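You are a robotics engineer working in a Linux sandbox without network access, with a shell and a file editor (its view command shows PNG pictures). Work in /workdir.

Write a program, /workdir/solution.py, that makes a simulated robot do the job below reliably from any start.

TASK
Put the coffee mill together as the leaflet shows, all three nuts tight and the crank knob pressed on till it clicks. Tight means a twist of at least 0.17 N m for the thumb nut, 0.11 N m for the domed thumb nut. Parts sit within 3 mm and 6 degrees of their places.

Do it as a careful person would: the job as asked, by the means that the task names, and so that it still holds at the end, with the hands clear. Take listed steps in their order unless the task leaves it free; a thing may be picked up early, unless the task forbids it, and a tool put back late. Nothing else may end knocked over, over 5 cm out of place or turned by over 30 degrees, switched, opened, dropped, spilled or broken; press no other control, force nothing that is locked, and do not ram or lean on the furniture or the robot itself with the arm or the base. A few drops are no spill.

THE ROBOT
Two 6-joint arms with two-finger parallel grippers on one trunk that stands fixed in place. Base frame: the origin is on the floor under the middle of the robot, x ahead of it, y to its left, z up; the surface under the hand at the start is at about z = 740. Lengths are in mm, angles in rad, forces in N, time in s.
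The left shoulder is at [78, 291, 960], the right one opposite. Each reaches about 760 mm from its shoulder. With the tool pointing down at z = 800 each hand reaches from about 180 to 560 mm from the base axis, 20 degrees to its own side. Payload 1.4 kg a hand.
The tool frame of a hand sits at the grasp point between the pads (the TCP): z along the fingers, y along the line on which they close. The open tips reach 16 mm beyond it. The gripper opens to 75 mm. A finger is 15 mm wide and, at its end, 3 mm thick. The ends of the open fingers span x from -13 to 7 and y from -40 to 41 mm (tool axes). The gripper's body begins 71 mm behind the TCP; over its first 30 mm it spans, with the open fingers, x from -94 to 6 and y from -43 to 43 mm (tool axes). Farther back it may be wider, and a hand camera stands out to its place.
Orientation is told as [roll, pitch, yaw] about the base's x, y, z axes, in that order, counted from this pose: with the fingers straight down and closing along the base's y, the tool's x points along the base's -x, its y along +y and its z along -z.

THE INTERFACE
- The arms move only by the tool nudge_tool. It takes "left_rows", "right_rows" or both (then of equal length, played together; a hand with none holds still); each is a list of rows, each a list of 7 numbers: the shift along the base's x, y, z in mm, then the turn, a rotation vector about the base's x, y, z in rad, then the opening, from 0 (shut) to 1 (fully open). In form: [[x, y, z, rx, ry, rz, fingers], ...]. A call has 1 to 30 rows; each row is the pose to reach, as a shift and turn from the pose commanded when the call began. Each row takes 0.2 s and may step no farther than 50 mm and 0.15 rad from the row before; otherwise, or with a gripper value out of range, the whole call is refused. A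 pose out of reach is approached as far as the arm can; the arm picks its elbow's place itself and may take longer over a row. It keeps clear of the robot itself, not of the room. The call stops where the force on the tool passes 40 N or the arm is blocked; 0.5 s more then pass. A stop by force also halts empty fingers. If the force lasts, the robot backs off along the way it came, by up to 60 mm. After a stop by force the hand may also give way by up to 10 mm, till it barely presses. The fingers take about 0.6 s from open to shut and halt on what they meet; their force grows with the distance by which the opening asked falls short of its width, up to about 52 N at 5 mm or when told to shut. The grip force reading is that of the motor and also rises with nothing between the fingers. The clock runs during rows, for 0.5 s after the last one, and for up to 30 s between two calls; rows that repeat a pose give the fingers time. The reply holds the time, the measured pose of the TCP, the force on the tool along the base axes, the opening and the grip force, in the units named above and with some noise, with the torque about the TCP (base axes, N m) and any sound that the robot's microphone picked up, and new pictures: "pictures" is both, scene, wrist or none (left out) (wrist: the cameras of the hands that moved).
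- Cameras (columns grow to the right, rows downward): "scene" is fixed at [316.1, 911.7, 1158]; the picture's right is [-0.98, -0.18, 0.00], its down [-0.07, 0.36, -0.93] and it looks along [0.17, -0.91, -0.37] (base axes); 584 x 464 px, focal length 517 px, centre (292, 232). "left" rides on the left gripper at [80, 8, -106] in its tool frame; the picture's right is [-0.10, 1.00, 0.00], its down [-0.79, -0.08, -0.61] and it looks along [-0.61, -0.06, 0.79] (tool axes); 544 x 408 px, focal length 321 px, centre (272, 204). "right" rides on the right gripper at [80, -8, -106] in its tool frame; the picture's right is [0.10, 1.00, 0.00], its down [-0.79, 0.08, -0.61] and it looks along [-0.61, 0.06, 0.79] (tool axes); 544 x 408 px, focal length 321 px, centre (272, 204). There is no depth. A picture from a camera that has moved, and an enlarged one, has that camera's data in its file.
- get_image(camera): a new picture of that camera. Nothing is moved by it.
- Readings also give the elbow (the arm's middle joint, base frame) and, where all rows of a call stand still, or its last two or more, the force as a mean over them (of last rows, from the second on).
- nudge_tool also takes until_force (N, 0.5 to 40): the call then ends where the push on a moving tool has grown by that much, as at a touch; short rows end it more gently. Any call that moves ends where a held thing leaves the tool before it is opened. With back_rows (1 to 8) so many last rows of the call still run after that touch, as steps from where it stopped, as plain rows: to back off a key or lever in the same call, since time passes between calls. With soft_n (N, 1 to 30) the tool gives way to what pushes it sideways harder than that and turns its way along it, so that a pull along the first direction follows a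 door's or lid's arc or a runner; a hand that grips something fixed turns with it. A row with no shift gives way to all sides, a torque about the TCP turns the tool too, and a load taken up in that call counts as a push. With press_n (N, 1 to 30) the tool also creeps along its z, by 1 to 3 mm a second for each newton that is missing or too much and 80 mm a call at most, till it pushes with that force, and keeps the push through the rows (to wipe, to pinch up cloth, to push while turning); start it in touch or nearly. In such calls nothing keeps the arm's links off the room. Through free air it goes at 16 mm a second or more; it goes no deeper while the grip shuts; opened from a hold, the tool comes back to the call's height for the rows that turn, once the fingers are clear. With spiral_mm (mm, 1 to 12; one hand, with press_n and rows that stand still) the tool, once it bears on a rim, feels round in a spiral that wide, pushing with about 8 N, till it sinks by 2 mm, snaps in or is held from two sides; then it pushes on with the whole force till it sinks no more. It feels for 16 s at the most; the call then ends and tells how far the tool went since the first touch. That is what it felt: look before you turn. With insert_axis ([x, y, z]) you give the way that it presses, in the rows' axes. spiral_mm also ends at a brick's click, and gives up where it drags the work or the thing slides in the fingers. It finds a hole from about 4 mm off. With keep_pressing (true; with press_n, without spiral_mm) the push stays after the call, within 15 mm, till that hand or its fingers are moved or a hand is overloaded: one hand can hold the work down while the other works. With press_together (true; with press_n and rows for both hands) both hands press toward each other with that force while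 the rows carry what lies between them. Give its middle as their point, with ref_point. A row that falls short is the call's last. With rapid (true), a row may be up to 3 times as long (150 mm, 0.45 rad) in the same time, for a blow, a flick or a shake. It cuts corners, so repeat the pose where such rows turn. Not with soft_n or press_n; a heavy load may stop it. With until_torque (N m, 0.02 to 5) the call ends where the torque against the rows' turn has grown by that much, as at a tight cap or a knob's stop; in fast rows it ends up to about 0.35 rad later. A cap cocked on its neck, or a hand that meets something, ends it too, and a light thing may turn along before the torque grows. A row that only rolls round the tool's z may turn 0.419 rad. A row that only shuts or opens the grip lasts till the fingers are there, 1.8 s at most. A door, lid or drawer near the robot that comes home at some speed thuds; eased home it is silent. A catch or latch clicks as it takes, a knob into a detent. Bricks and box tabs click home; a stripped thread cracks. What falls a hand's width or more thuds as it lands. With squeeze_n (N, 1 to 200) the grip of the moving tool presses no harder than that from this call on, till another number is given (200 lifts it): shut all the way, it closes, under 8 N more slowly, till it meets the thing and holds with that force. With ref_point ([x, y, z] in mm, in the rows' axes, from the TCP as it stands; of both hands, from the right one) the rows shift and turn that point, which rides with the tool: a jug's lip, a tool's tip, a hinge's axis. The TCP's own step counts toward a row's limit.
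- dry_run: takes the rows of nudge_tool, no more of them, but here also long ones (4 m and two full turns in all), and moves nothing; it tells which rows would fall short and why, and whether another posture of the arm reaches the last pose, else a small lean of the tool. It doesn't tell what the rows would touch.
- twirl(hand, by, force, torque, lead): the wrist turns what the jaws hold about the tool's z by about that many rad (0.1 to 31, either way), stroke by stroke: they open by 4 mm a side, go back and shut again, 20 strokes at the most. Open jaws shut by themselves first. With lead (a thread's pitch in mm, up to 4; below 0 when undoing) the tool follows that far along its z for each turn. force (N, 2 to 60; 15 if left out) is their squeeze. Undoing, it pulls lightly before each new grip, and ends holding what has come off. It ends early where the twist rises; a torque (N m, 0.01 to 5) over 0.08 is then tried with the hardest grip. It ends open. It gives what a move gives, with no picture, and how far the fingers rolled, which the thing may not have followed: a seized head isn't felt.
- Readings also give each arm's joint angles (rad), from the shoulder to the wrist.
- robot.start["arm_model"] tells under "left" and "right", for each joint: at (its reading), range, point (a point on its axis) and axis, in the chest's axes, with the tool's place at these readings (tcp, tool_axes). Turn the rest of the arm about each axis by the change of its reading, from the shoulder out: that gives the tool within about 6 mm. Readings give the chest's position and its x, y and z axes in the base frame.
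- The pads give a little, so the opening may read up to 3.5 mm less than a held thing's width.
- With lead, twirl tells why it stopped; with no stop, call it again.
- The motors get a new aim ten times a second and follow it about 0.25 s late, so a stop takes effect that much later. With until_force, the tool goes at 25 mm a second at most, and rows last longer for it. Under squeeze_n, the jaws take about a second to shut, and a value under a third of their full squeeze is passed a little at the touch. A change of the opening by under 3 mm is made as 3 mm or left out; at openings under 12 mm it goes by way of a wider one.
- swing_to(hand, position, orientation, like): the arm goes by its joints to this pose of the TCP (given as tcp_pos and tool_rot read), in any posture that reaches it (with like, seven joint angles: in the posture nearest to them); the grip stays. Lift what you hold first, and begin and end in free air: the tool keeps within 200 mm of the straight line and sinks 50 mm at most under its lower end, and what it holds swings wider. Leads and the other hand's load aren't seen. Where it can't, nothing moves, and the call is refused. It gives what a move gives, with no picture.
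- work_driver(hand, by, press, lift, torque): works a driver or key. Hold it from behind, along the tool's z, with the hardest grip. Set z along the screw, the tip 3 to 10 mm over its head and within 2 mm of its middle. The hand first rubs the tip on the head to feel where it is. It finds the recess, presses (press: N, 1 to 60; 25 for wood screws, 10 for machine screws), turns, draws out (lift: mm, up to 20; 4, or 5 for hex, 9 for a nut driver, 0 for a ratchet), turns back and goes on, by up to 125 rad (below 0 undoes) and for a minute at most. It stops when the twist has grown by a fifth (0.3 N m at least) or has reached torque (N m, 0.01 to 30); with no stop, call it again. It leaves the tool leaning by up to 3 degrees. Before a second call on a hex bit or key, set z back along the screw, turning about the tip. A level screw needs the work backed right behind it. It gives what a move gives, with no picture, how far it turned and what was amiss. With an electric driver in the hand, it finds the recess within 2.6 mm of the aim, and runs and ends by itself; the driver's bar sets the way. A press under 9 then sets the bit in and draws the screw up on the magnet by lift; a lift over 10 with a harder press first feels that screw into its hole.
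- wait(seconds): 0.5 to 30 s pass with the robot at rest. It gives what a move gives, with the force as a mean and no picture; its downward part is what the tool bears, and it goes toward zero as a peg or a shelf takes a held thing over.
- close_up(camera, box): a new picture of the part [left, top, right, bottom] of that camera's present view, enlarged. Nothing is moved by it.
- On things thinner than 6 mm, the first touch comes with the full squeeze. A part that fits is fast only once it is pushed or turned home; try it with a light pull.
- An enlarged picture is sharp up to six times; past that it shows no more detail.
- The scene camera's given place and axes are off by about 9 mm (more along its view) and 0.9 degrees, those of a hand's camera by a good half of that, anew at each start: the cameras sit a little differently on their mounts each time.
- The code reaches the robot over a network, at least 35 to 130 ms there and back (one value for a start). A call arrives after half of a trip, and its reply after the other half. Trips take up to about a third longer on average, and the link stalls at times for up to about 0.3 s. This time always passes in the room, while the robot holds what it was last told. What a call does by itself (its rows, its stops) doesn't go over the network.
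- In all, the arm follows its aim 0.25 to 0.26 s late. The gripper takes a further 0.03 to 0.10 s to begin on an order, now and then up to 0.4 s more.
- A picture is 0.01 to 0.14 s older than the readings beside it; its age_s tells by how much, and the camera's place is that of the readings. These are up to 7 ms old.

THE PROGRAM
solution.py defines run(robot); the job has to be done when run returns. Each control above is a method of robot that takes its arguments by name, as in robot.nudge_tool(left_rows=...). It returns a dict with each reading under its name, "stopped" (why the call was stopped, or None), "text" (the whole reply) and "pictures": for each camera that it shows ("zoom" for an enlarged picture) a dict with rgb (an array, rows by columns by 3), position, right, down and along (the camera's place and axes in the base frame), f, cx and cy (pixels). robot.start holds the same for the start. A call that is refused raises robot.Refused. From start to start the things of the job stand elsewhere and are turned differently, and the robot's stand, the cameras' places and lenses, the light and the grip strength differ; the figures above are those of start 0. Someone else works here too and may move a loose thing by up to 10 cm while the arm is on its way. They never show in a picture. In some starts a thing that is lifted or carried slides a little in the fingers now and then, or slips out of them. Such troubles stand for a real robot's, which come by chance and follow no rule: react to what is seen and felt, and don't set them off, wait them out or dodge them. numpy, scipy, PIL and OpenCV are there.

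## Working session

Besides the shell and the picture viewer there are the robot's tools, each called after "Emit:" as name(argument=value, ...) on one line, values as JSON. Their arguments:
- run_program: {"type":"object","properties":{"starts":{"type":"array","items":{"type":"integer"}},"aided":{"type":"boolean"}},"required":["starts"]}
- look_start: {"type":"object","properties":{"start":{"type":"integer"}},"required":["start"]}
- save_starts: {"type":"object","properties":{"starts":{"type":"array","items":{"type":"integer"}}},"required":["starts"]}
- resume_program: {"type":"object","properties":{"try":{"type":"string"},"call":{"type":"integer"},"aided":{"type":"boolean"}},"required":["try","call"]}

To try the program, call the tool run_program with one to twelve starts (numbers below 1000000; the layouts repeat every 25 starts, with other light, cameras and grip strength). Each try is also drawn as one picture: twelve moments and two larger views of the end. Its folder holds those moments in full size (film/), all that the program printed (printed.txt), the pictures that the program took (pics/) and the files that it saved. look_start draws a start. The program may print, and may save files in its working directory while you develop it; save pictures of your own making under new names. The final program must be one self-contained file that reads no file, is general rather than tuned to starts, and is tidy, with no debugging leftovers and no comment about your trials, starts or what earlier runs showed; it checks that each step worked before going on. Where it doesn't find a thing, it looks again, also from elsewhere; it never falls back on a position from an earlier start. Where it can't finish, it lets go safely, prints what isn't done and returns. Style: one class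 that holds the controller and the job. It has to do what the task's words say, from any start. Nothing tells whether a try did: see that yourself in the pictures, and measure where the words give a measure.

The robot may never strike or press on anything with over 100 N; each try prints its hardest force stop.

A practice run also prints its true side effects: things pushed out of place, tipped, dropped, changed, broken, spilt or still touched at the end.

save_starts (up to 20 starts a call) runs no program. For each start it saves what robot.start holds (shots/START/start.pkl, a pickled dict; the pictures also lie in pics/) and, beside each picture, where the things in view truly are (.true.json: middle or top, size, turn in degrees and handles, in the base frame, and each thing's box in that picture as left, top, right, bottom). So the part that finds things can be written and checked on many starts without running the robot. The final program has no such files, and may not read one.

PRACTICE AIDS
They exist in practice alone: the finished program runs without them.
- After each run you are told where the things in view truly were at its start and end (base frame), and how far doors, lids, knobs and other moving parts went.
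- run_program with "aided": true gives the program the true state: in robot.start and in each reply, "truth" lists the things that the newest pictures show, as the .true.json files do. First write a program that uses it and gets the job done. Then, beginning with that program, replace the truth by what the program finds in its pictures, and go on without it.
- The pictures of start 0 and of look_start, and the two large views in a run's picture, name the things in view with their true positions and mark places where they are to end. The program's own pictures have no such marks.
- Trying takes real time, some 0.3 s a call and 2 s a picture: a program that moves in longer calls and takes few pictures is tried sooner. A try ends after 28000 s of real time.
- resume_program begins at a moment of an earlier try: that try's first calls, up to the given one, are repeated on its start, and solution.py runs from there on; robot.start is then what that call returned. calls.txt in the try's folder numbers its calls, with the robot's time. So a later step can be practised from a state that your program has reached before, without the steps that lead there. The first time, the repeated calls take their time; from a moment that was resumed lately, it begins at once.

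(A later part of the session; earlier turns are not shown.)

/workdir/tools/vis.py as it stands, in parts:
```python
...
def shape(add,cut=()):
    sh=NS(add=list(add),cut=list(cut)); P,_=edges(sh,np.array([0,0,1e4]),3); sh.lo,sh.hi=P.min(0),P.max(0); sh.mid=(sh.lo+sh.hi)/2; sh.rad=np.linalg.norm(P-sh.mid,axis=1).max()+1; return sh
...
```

Emit:
run_program(starts=[226,228,230,234,236,249], aided=false)

```text
start 226: the program ran to its end; ended at 1560 s after 804 calls; force stops 0; side effects: none; picture: runs/060_start226/film.png
truly, at the start (base frame, mm): coffee mill case middle [531.0, 86.0, 794.0], turned 81.0 degrees; mill drawer middle [371.0, 74.0, 763.0], turned 1.0 degrees; grinding ring middle [437.0, -56.0, 752.0], turned 104.0 degrees; spindle middle [680.0, -116.0, 813.0], turned -100.0 degrees; hopper middle [608.0, 293.0, 760.0], turned -166.0 degrees; hopper lid middle [441.0, 258.0, 751.0], turned 89.0 degrees; bush middle [531.0, -187.0, 745.0], turned 178.0 degrees; setting wheel middle [456.0, -169.0, 744.0], turned 76.0 degrees; crank middle [360.0, 231.0, 750.0], turned 101.0 degrees; washer middle [629.0, -107.0, 774.0], turned -100.0 degrees; thumb nut middle [349.0, -121.0, 752.0], turned 128.0 degrees; thumb nut middle [674.0, 27.0, 752.0], turned 58.0 degrees; domed thumb nut middle [413.0, 185.0, 751.0], turned 0.0 degrees; crank knob middle [541.0, -49.0, 757.0], turned 37.0 degrees; bamboo peg middle [415.0, -255.0, 790.0], turned -90.0 degrees; bamboo peg middle [457.0, -255.0, 790.0], turned -90.0 degrees
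truly, at the end (base frame, mm): coffee mill case middle [365.0, 122.0, 794.0], turned -117.0 degrees; hopper middle [365.0, 122.0, 850.0], turned -117.0 degrees; hopper lid middle [366.0, 122.0, 875.0], turned 62.0 degrees; setting wheel middle [366.0, 122.0, 900.0], turned 135.0 degrees; crank middle [346.0, 85.0, 912.0], turned -118.0 degrees; thumb nut middle [387.0, 52.0, 846.0], turned 107.0 degrees; domed thumb nut middle [365.0, 122.0, 929.0], turned -42.0 degrees; crank knob middle [326.0, 46.0, 921.0], turned 70.0 degrees; bamboo rail middle [365.0, -505.0, 751.0], turned -90.0 degrees; bamboo peg middle [415.0, -299.0, 790.0], turned -90.0 degrees; bamboo rail middle [423.0, -505.0, 751.0], turned -90.0 degrees; bamboo peg middle [415.0, -255.0, 790.0], turned -90.0 degrees; bamboo peg middle [457.0, -299.0, 790.0], turned -90.0 degrees; bamboo peg middle [457.0, -255.0, 790.0], turned -90.0 degrees; bamboo peg middle [499.0, -299.0, 790.0], turned -90.0 degrees; bamboo peg middle [499.0, -255.0, 790.0], turned -90.0 degrees
The coffee mill is put together.

start 228: the program ran to its end; ended at 1726 s after 874 calls; force stops 0; side effects: none; picture: runs/060_start228/film.png
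truly, at the start (base frame, mm): coffee mill case middle [530.0, 189.0, 794.0], turned 26.0 degrees; mill drawer middle [338.0, 198.0, 763.0], turned -102.0 degrees; spindle middle [516.0, -33.0, 813.0], turned -114.0 degrees; hopper middle [514.0, 369.0, 760.0], turned 2.0 degrees; hopper lid middle [388.0, 354.0, 751.0], turned -91.0 degrees; bush middle [263.0, 397.0, 745.0], turned 161.0 degrees; setting wheel middle [319.0, 102.0, 744.0], turned 164.0 degrees; crank middle [306.0, 323.0, 750.0], turned -95.0 degrees; washer middle [468.0, -11.0, 774.0], turned -114.0 degrees; thumb nut middle [301.0, -136.0, 752.0], turned -146.0 degrees; thumb nut middle [714.0, -85.0, 752.0], turned 36.0 degrees; domed thumb nut middle [397.0, 18.0, 751.0], turned -33.0 degrees; crank knob middle [300.0, 0.0, 757.0], turned 52.0 degrees; bamboo rail middle [315.0, -405.0, 751.0], turned -90.0 degrees; bamboo rail middle [373.0, -405.0, 751.0], turned -90.0 degrees; bamboo peg middle [365.0, -199.0, 790.0], turned -90.0 degrees
truly, at the end (base frame, mm): coffee mill case middle [337.0, 117.0, 794.0], turned -126.0 degrees; mill drawer middle [311.0, 135.0, 773.0], turned -126.0 degrees; hopper middle [336.0, 117.0, 850.0], turned -126.0 degrees; hopper lid middle [337.0, 118.0, 875.0], turned -141.0 degrees; bush middle [337.0, 118.0, 891.0], turned 69.0 degrees; setting wheel middle [337.0, 118.0, 900.0], turned 136.0 degrees; crank middle [312.0, 84.0, 912.0], turned -126.0 degrees; thumb nut middle [348.0, 44.0, 846.0], turned -125.0 degrees; thumb nut middle [325.0, 189.0, 846.0], turned 116.0 degrees; domed thumb nut middle [337.0, 117.0, 929.0], turned -78.0 degrees; crank knob middle [286.0, 48.0, 922.0], turned 29.0 degrees; bamboo rail middle [315.0, -405.0,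 751.0], turned -90.0 degrees; bamboo rail middle [373.0, -405.0, 751.0], turned -90.0 degrees; bamboo peg middle [365.0, -199.0, 790.0], turned -90.0 degrees; bamboo peg middle [407.0, -199.0, 790.0], turned -90.0 degrees; bamboo peg middle [365.0, -155.0, 790.0], turned -90.0 degrees
case: something has been moved
The coffee mill is put together.

start 230: the program ran to its end; ended at 1539 s after 831 calls; force stops 0; side effects: none; picture: runs/060_start230/film.png
truly, at the start (base frame, mm): coffee mill case middle [576.0, 189.0, 794.0], turned -91.0 degrees; mill drawer middle [408.0, 165.0, 763.0], turned -155.0 degrees; grinding ring middle [365.0, 46.0, 752.0], turned 22.0 degrees; spindle middle [527.0, 42.0, 813.0], turned -87.0 degrees; hopper middle [637.0, 348.0, 760.0], turned -3.0 degrees; hopper lid middle [499.0, 331.0, 751.0], turned -81.0 degrees; bush middle [408.0, 294.0, 745.0], turned -22.0 degrees; setting wheel middle [454.0, -29.0, 744.0], turned -161.0 degrees; crank middle [370.0, 366.0, 750.0], turned -147.0 degrees; washer middle [475.0, 39.0, 774.0], turned -87.0 degrees; thumb nut middle [376.0, -16.0, 752.0], turned -8.0 degrees; thumb nut middle [634.0, -88.0, 752.0], turned 157.0 degrees; domed thumb nut middle [579.0, -41.0, 751.0], turned -151.0 degrees; crank knob middle [353.0, -106.0, 757.0], turned 56.0 degrees; bamboo peg middle [415.0, -155.0, 790.0], turned -90.0 degrees; bamboo peg middle [415.0, -199.0, 790.0], turned -90.0 degrees
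truly, at the end (base frame, mm): coffee mill case middle [360.0, 133.0, 794.0], turned -117.0 degrees; mill drawer middle [331.0, 147.0, 773.0], turned -117.0 degrees; hopper middle [360.0, 134.0, 850.0], turned -117.0 degrees; hopper lid middle [360.0, 135.0, 875.0], turned -112.0 degrees; bush middle [361.0, 134.0, 891.0], turned -38.0 degrees; setting wheel middle [360.0, 134.0, 900.0], turned 168.0 degrees; crank middle [342.0, 97.0, 912.0], turned -116.0 degrees; thumb nut middle [383.0, 63.0, 846.0], turned -32.0 degrees; thumb nut middle [338.0, 203.0, 846.0], turned -107.0 degrees; domed thumb nut middle [360.0, 135.0, 929.0], turned -103.0 degrees; crank knob middle [323.0, 57.0, 922.0], turned 74.0 degrees; bamboo rail middle [365.0, -405.0, 751.0], turned -90.0 degrees; bamboo rail middle [423.0, -405.0, 751.0], turned -90.0 degrees; bamboo peg middle [415.0, -199.0, 790.0], turned -90.0 degrees; bamboo peg middle [457.0, -199.0, 790.0], turned -90.0 degrees; bamboo peg middle [415.0, -155.0, 790.0], turned -90.0 degrees
second nut: something has been moved
The coffee mill is put together.

start 234: the program ran to its end; ended at 1701 s after 856 calls; force stops 0; side effects: none; picture: runs/060_start234/film.png
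truly, at the start (base frame, mm): coffee mill case middle [480.0, 124.0, 794.0], turned -91.0 degrees; mill drawer middle [336.0, 138.0, 763.0], turned 3.0 degrees; grinding ring middle [390.0, 2.0, 752.0], turned -173.0 degrees; spindle middle [615.0, -95.0, 813.0], turned -68.0 degrees; hopper middle [578.0, 280.0, 760.0], turned 2.0 degrees; hopper lid middle [366.0, 281.0, 751.0], turned -109.0 degrees; bush middle [321.0, -74.0, 745.0], turned 145.0 degrees; setting wheel middle [395.0, -88.0, 744.0], turned -99.0 degrees; crank middle [461.0, 365.0, 750.0], turned 95.0 degrees; washer middle [567.0, -114.0, 774.0], turned -68.0 degrees; thumb nut middle [484.0, -127.0, 752.0], turned -135.0 degrees; thumb nut middle [620.0, -29.0, 752.0], turned -36.0 degrees; domed thumb nut middle [618.0, 21.0, 751.0], turned -75.0 degrees; crank knob middle [331.0, -143.0, 757.0], turned 97.0 degrees; bamboo peg middle [365.0, -205.0, 790.0], turned -90.0 degrees; bamboo peg middle [407.0, -205.0, 790.0], turned -90.0 degrees
truly, at the end (base frame, mm): coffee mill case middle [385.0, 130.0, 794.0], turned -94.0 degrees; mill drawer middle [352.0, 131.0, 773.0], turned -93.0 degrees; hopper middle [384.0, 129.0, 850.0], turned -94.0 degrees; hopper lid middle [385.0, 130.0, 875.0], turned -140.0 degrees; bush middle [385.0, 131.0, 891.0], turned 174.0 degrees; setting wheel middle [385.0, 130.0, 900.0], turned -80.0 degrees; crank middle [382.0, 89.0, 912.0], turned -94.0 degrees; thumb nut middle [433.0, 75.0, 846.0], turned -128.0 degrees; thumb nut middle [336.0, 185.0, 846.0], turned -9.0 degrees; domed thumb nut middle [385.0, 130.0, 929.0], turned -79.0 degrees; crank knob middle [380.0, 45.0, 922.0], turned 151.0 degrees; bamboo rail middle [315.0, -455.0, 751.0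], turned -90.0 degrees; bamboo rail middle [373.0, -455.0, 751.0], turned -90.0 degrees; bamboo peg middle [365.0, -249.0, 790.0], turned -90.0 degrees; bamboo peg middle [407.0, -249.0, 790.0], turned -90.0 degrees; bamboo peg middle [365.0, -205.0, 790.0], turned -90.0 degrees
ring: something has been moved
bush: something has been moved
The coffee mill is put together.

start 236: the program ran to its end; ended at 1492 s after 779 calls; force stops 0; side effects: none; picture: runs/060_start236/film.png
truly, at the start (base frame, mm): coffee mill case middle [429.0, 78.0, 794.0], turned -91.0 degrees; mill drawer middle [263.0, 79.0, 763.0], turned -1.0 degrees; grinding ring middle [322.0, -50.0, 752.0], turned -121.0 degrees; spindle middle [491.0, -157.0, 813.0], turned -70.0 degrees; hopper middle [521.0, 248.0, 760.0], turned 73.0 degrees; hopper lid middle [364.0, 225.0, 751.0], turned -142.0 degrees; bush middle [556.0, 23.0, 745.0], turned -17.0 degrees; setting wheel middle [371.0, -189.0, 744.0], turned 132.0 degrees; crank middle [253.0, 250.0, 750.0], turned -72.0 degrees; washer middle [443.0, -175.0, 774.0], turned -70.0 degrees; thumb nut middle [524.0, -42.0, 752.0], turned 131.0 degrees; thumb nut middle [256.0, -38.0, 752.0], turned -168.0 degrees; domed thumb nut middle [552.0, 91.0, 751.0], turned 29.0 degrees; crank knob middle [577.0, -96.0, 757.0], turned 59.0 degrees; bamboo peg middle [315.0, -255.0, 790.0], turned -90.0 degrees; bamboo peg middle [357.0, -255.0, 790.0], turned -90.0 degrees
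truly, at the end (base frame, mm): coffee mill case middle [342.0, 114.0, 794.0], turned -117.0 degrees; mill drawer middle [313.0, 128.0, 773.0], turned -117.0 degrees; hopper middle [341.0, 114.0, 850.0], turned 63.0 degrees; hopper lid middle [341.0, 115.0, 875.0], turned -161.0 degrees; bush middle [341.0, 115.0, 891.0], turned -37.0 degrees; setting wheel middle [341.0, 115.0, 900.0], turned -177.0 degrees; crank middle [323.0, 77.0, 912.0], turned -116.0 degrees; thumb nut middle [319.0, 184.0, 846.0], turned 158.0 degrees; thumb nut middle [364.0, 44.0, 846.0], turned -177.0 degrees; domed thumb nut middle [341.0, 115.0, 929.0], turned 54.0 degrees; crank knob middle [303.0, 38.0, 921.0], turned 16.0 degrees; bamboo peg middle [315.0, -299.0, 790.0], turned -90.0 degrees; bamboo rail middle [265.0, -505.0, 751.0], turned -90.0 degrees; bamboo rail middle [323.0, -505.0, 751.0], turned -90.0 degrees; bamboo peg middle [357.0, -299.0, 790.0], turned -90.0 degrees; bamboo peg middle [315.0, -255.0, 790.0], turned -90.0 degrees
The coffee mill is put together.

start 249: the program ran to its end; ended at 1687 s after 898 calls; force stops 0; side effects: none; picture: runs/060_start249/film.png
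truly, at the start (base frame, mm): coffee mill case middle [435.0, 65.0, 794.0], turned -90.0 degrees; mill drawer middle [566.0, 65.0, 763.0], turned -169.0 degrees; grinding ring middle [463.0, -102.0, 752.0], turned -102.0 degrees; spindle middle [583.0, -129.0, 813.0], turned -88.0 degrees; hopper middle [524.0, 281.0, 760.0], turned -145.0 degrees; hopper lid middle [367.0, 210.0, 751.0], turned -173.0 degrees; bush middle [335.0, -50.0, 745.0], turned -14.0 degrees; setting wheel middle [326.0, 63.0, 744.0], turned 174.0 degrees; crank middle [254.0, 220.0, 750.0], turned -44.0 degrees; washer middle [531.0, -130.0, 774.0], turned -88.0 degrees; thumb nut middle [326.0, -129.0, 752.0], turned -115.0 degrees; thumb nut middle [399.0, -95.0, 752.0], turned -89.0 degrees; domed thumb nut middle [578.0, -196.0, 751.0], turned 129.0 degrees; crank knob middle [285.0, 125.0, 757.0], turned 172.0 degrees; bamboo peg middle [315.0, -255.0, 790.0], turned -90.0 degrees; bamboo peg middle [357.0, -255.0, 790.0], turned -90.0 degrees
truly, at the end (base frame, mm): coffee mill case middle [354.0, 71.0, 794.0], turned -117.0 degrees; mill drawer middle [325.0, 86.0, 773.0], turned -117.0 degrees; hopper middle [353.0, 71.0, 850.0], turned -117.0 degrees; hopper lid middle [354.0, 71.0, 875.0], turned 175.0 degrees; bush middle [354.0, 72.0, 891.0], turned -47.0 degrees; setting wheel middle [354.0, 71.0, 900.0], turned 81.0 degrees; crank middle [333.0, 35.0, 912.0], turned -119.0 degrees; washer middle [353.0, 71.0, 916.0], turned -162.0 degrees; thumb nut middle [377.0, 1.0, 846.0], turned -123.0 degrees; thumb nut middle [331.0, 141.0, 846.0], turned -137.0 degrees; domed thumb nut middle [354.0, 71.0, 929.0], turned -137.0 degrees; crank knob middle [312.0, -4.0, 921.0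], turned -158.0 degrees; bamboo peg middle [315.0, -299.0, 790.0], turned -90.0 degrees; bamboo rail middle [265.0, -505.0, 751.0], turned -90.0 degrees; bamboo rail middle [323.0, -505.0, 751.0], turned -90.0 degrees; bamboo peg middle [357.0, -299.0, 790.0], turned -90.0 degrees
knob: the right hand cannot reach the crank
The coffee mill is put together.
```

```bash
cd /workdir; cmp solution.py runs/060_start249/solution.py && cmp solution.py runs/059_start232/solution.py && echo identical; grep -n "open(\|truth\|pickle\|imwrite\|imread" solution.py; grep -c "^class" solution.py; grep -n "^class" solution.py; ls runs/060_start226/film; python - <<'E'
import cv2,glob,numpy as np
I=[]
for d in sorted(glob.glob('runs/059_*')+glob.glob('runs/060_*')):
    im=cv2.imread(d+'/film.png')[400:600,994:1246]
    fs=sorted(glob.glob(d+'/film/*.png'))
    im=cv2.imread(fs[-1]); h,w=im.shape[:2]
    im=cv2.resize(im[int(.25*h):int(.85*h),int(.42*w):int(.85*w)],(300,333),interpolation=cv2.INTER_CUBIC)
    cv2.putText(im,d[-3:],(4,18),0,.6,(0,255,0),2); I.append(im)
cv2.imwrite('/tmp/ends.png',np.vstack([np.hstack(I[:5]),np.hstack(I[5:])]))
E
```

```text
identical
4
21:class Record:
1019:class Setback(Exception):
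1023:class DeadEnd(Setback):
1027:class MillBuilder:
00_0s.png
01_53s.png
02_120s.png
03_172s.png
04_253s.png
05_382s.png
06_526s.png
07_745s.png
08_1019s.png
09_1189s.png
10_1389s.png
11_1560s.png
```

View /tmp/ends.png

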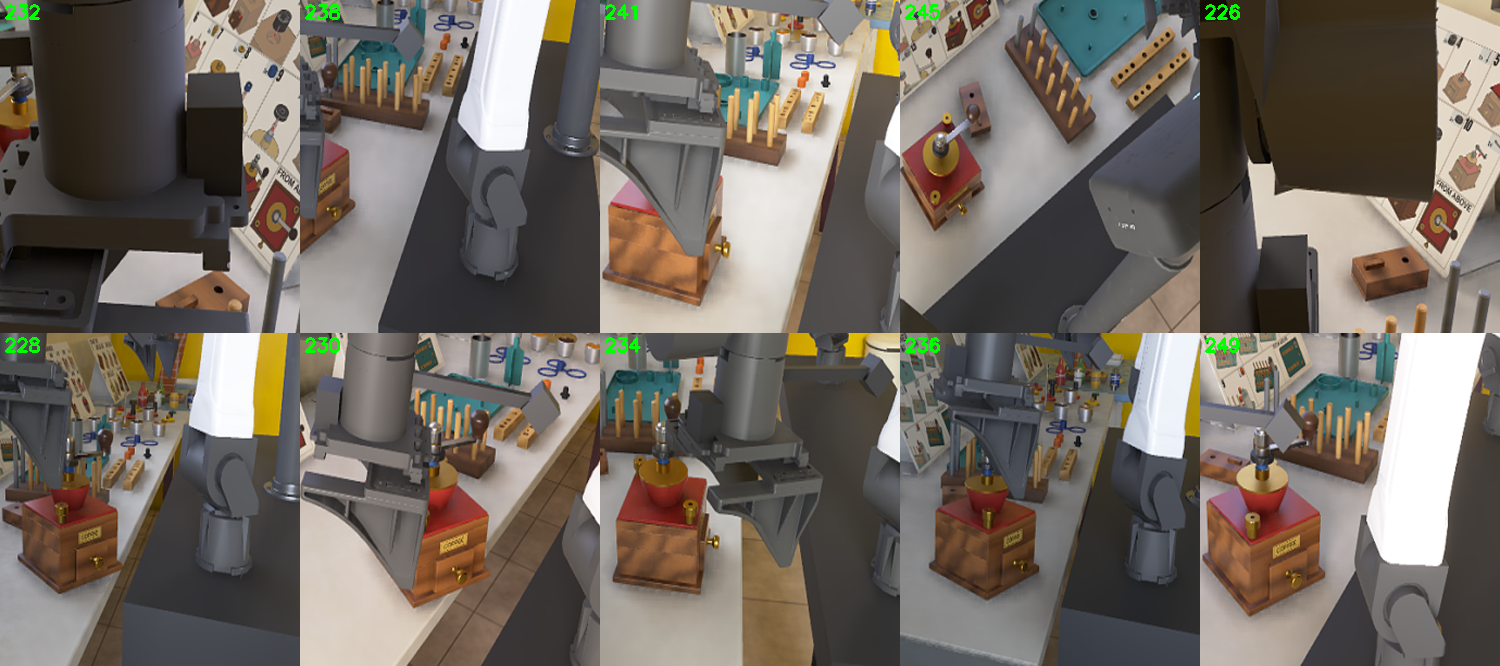

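```bash
cd /workdir; python - <<'E'
import cv2,glob,os,numpy as np
I=[]
for d in sorted(glob.glob('runs/059_*')+glob.glob('runs/060_*')):
    fs=sorted(glob.glob(d+'/pics/*_zoom.png'),key=lambda f:int(os.path.basename(f).split('_')[0]))
    im=cv2.resize(cv2.imread(fs[-3]),(380,285),interpolation=cv2.INTER_AREA)
    cv2.putText(im,d[-3:],(4,18),0,.6,(0,255,0),2); I.append(im)
I+=[I[0]*0]*2
cv2.imwrite('/tmp/ends.png',np.vstack([np.hstack(I[k:k+4]) for k in (0,4,8)]))
E
cat runs/059_*/printed.txt runs/060_*/printed.txt | sort | uniq -c
```

```text
     10 The coffee mill is put together.
      1 bush: something has been moved
      1 case: something has been moved
      1 crank: something has been moved
      1 drawer: neither hand can take the drawer to its seat
      1 hopper: the hopper does not go on
      2 knob: the right hand cannot reach the crank
      2 ring: something has been moved
      1 second nut: something has been moved
```

View /tmp/ends.png

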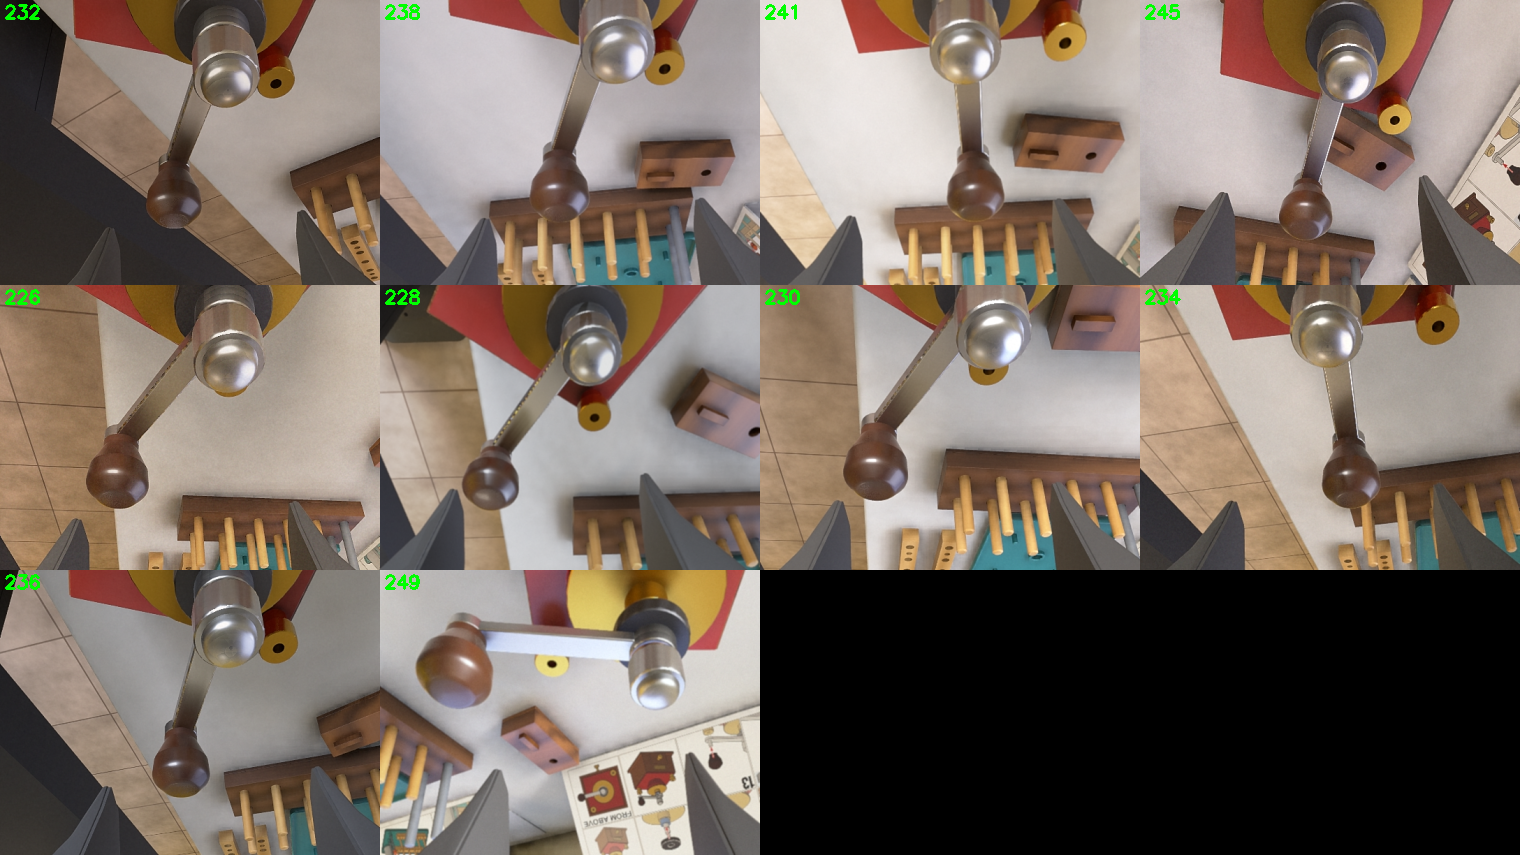

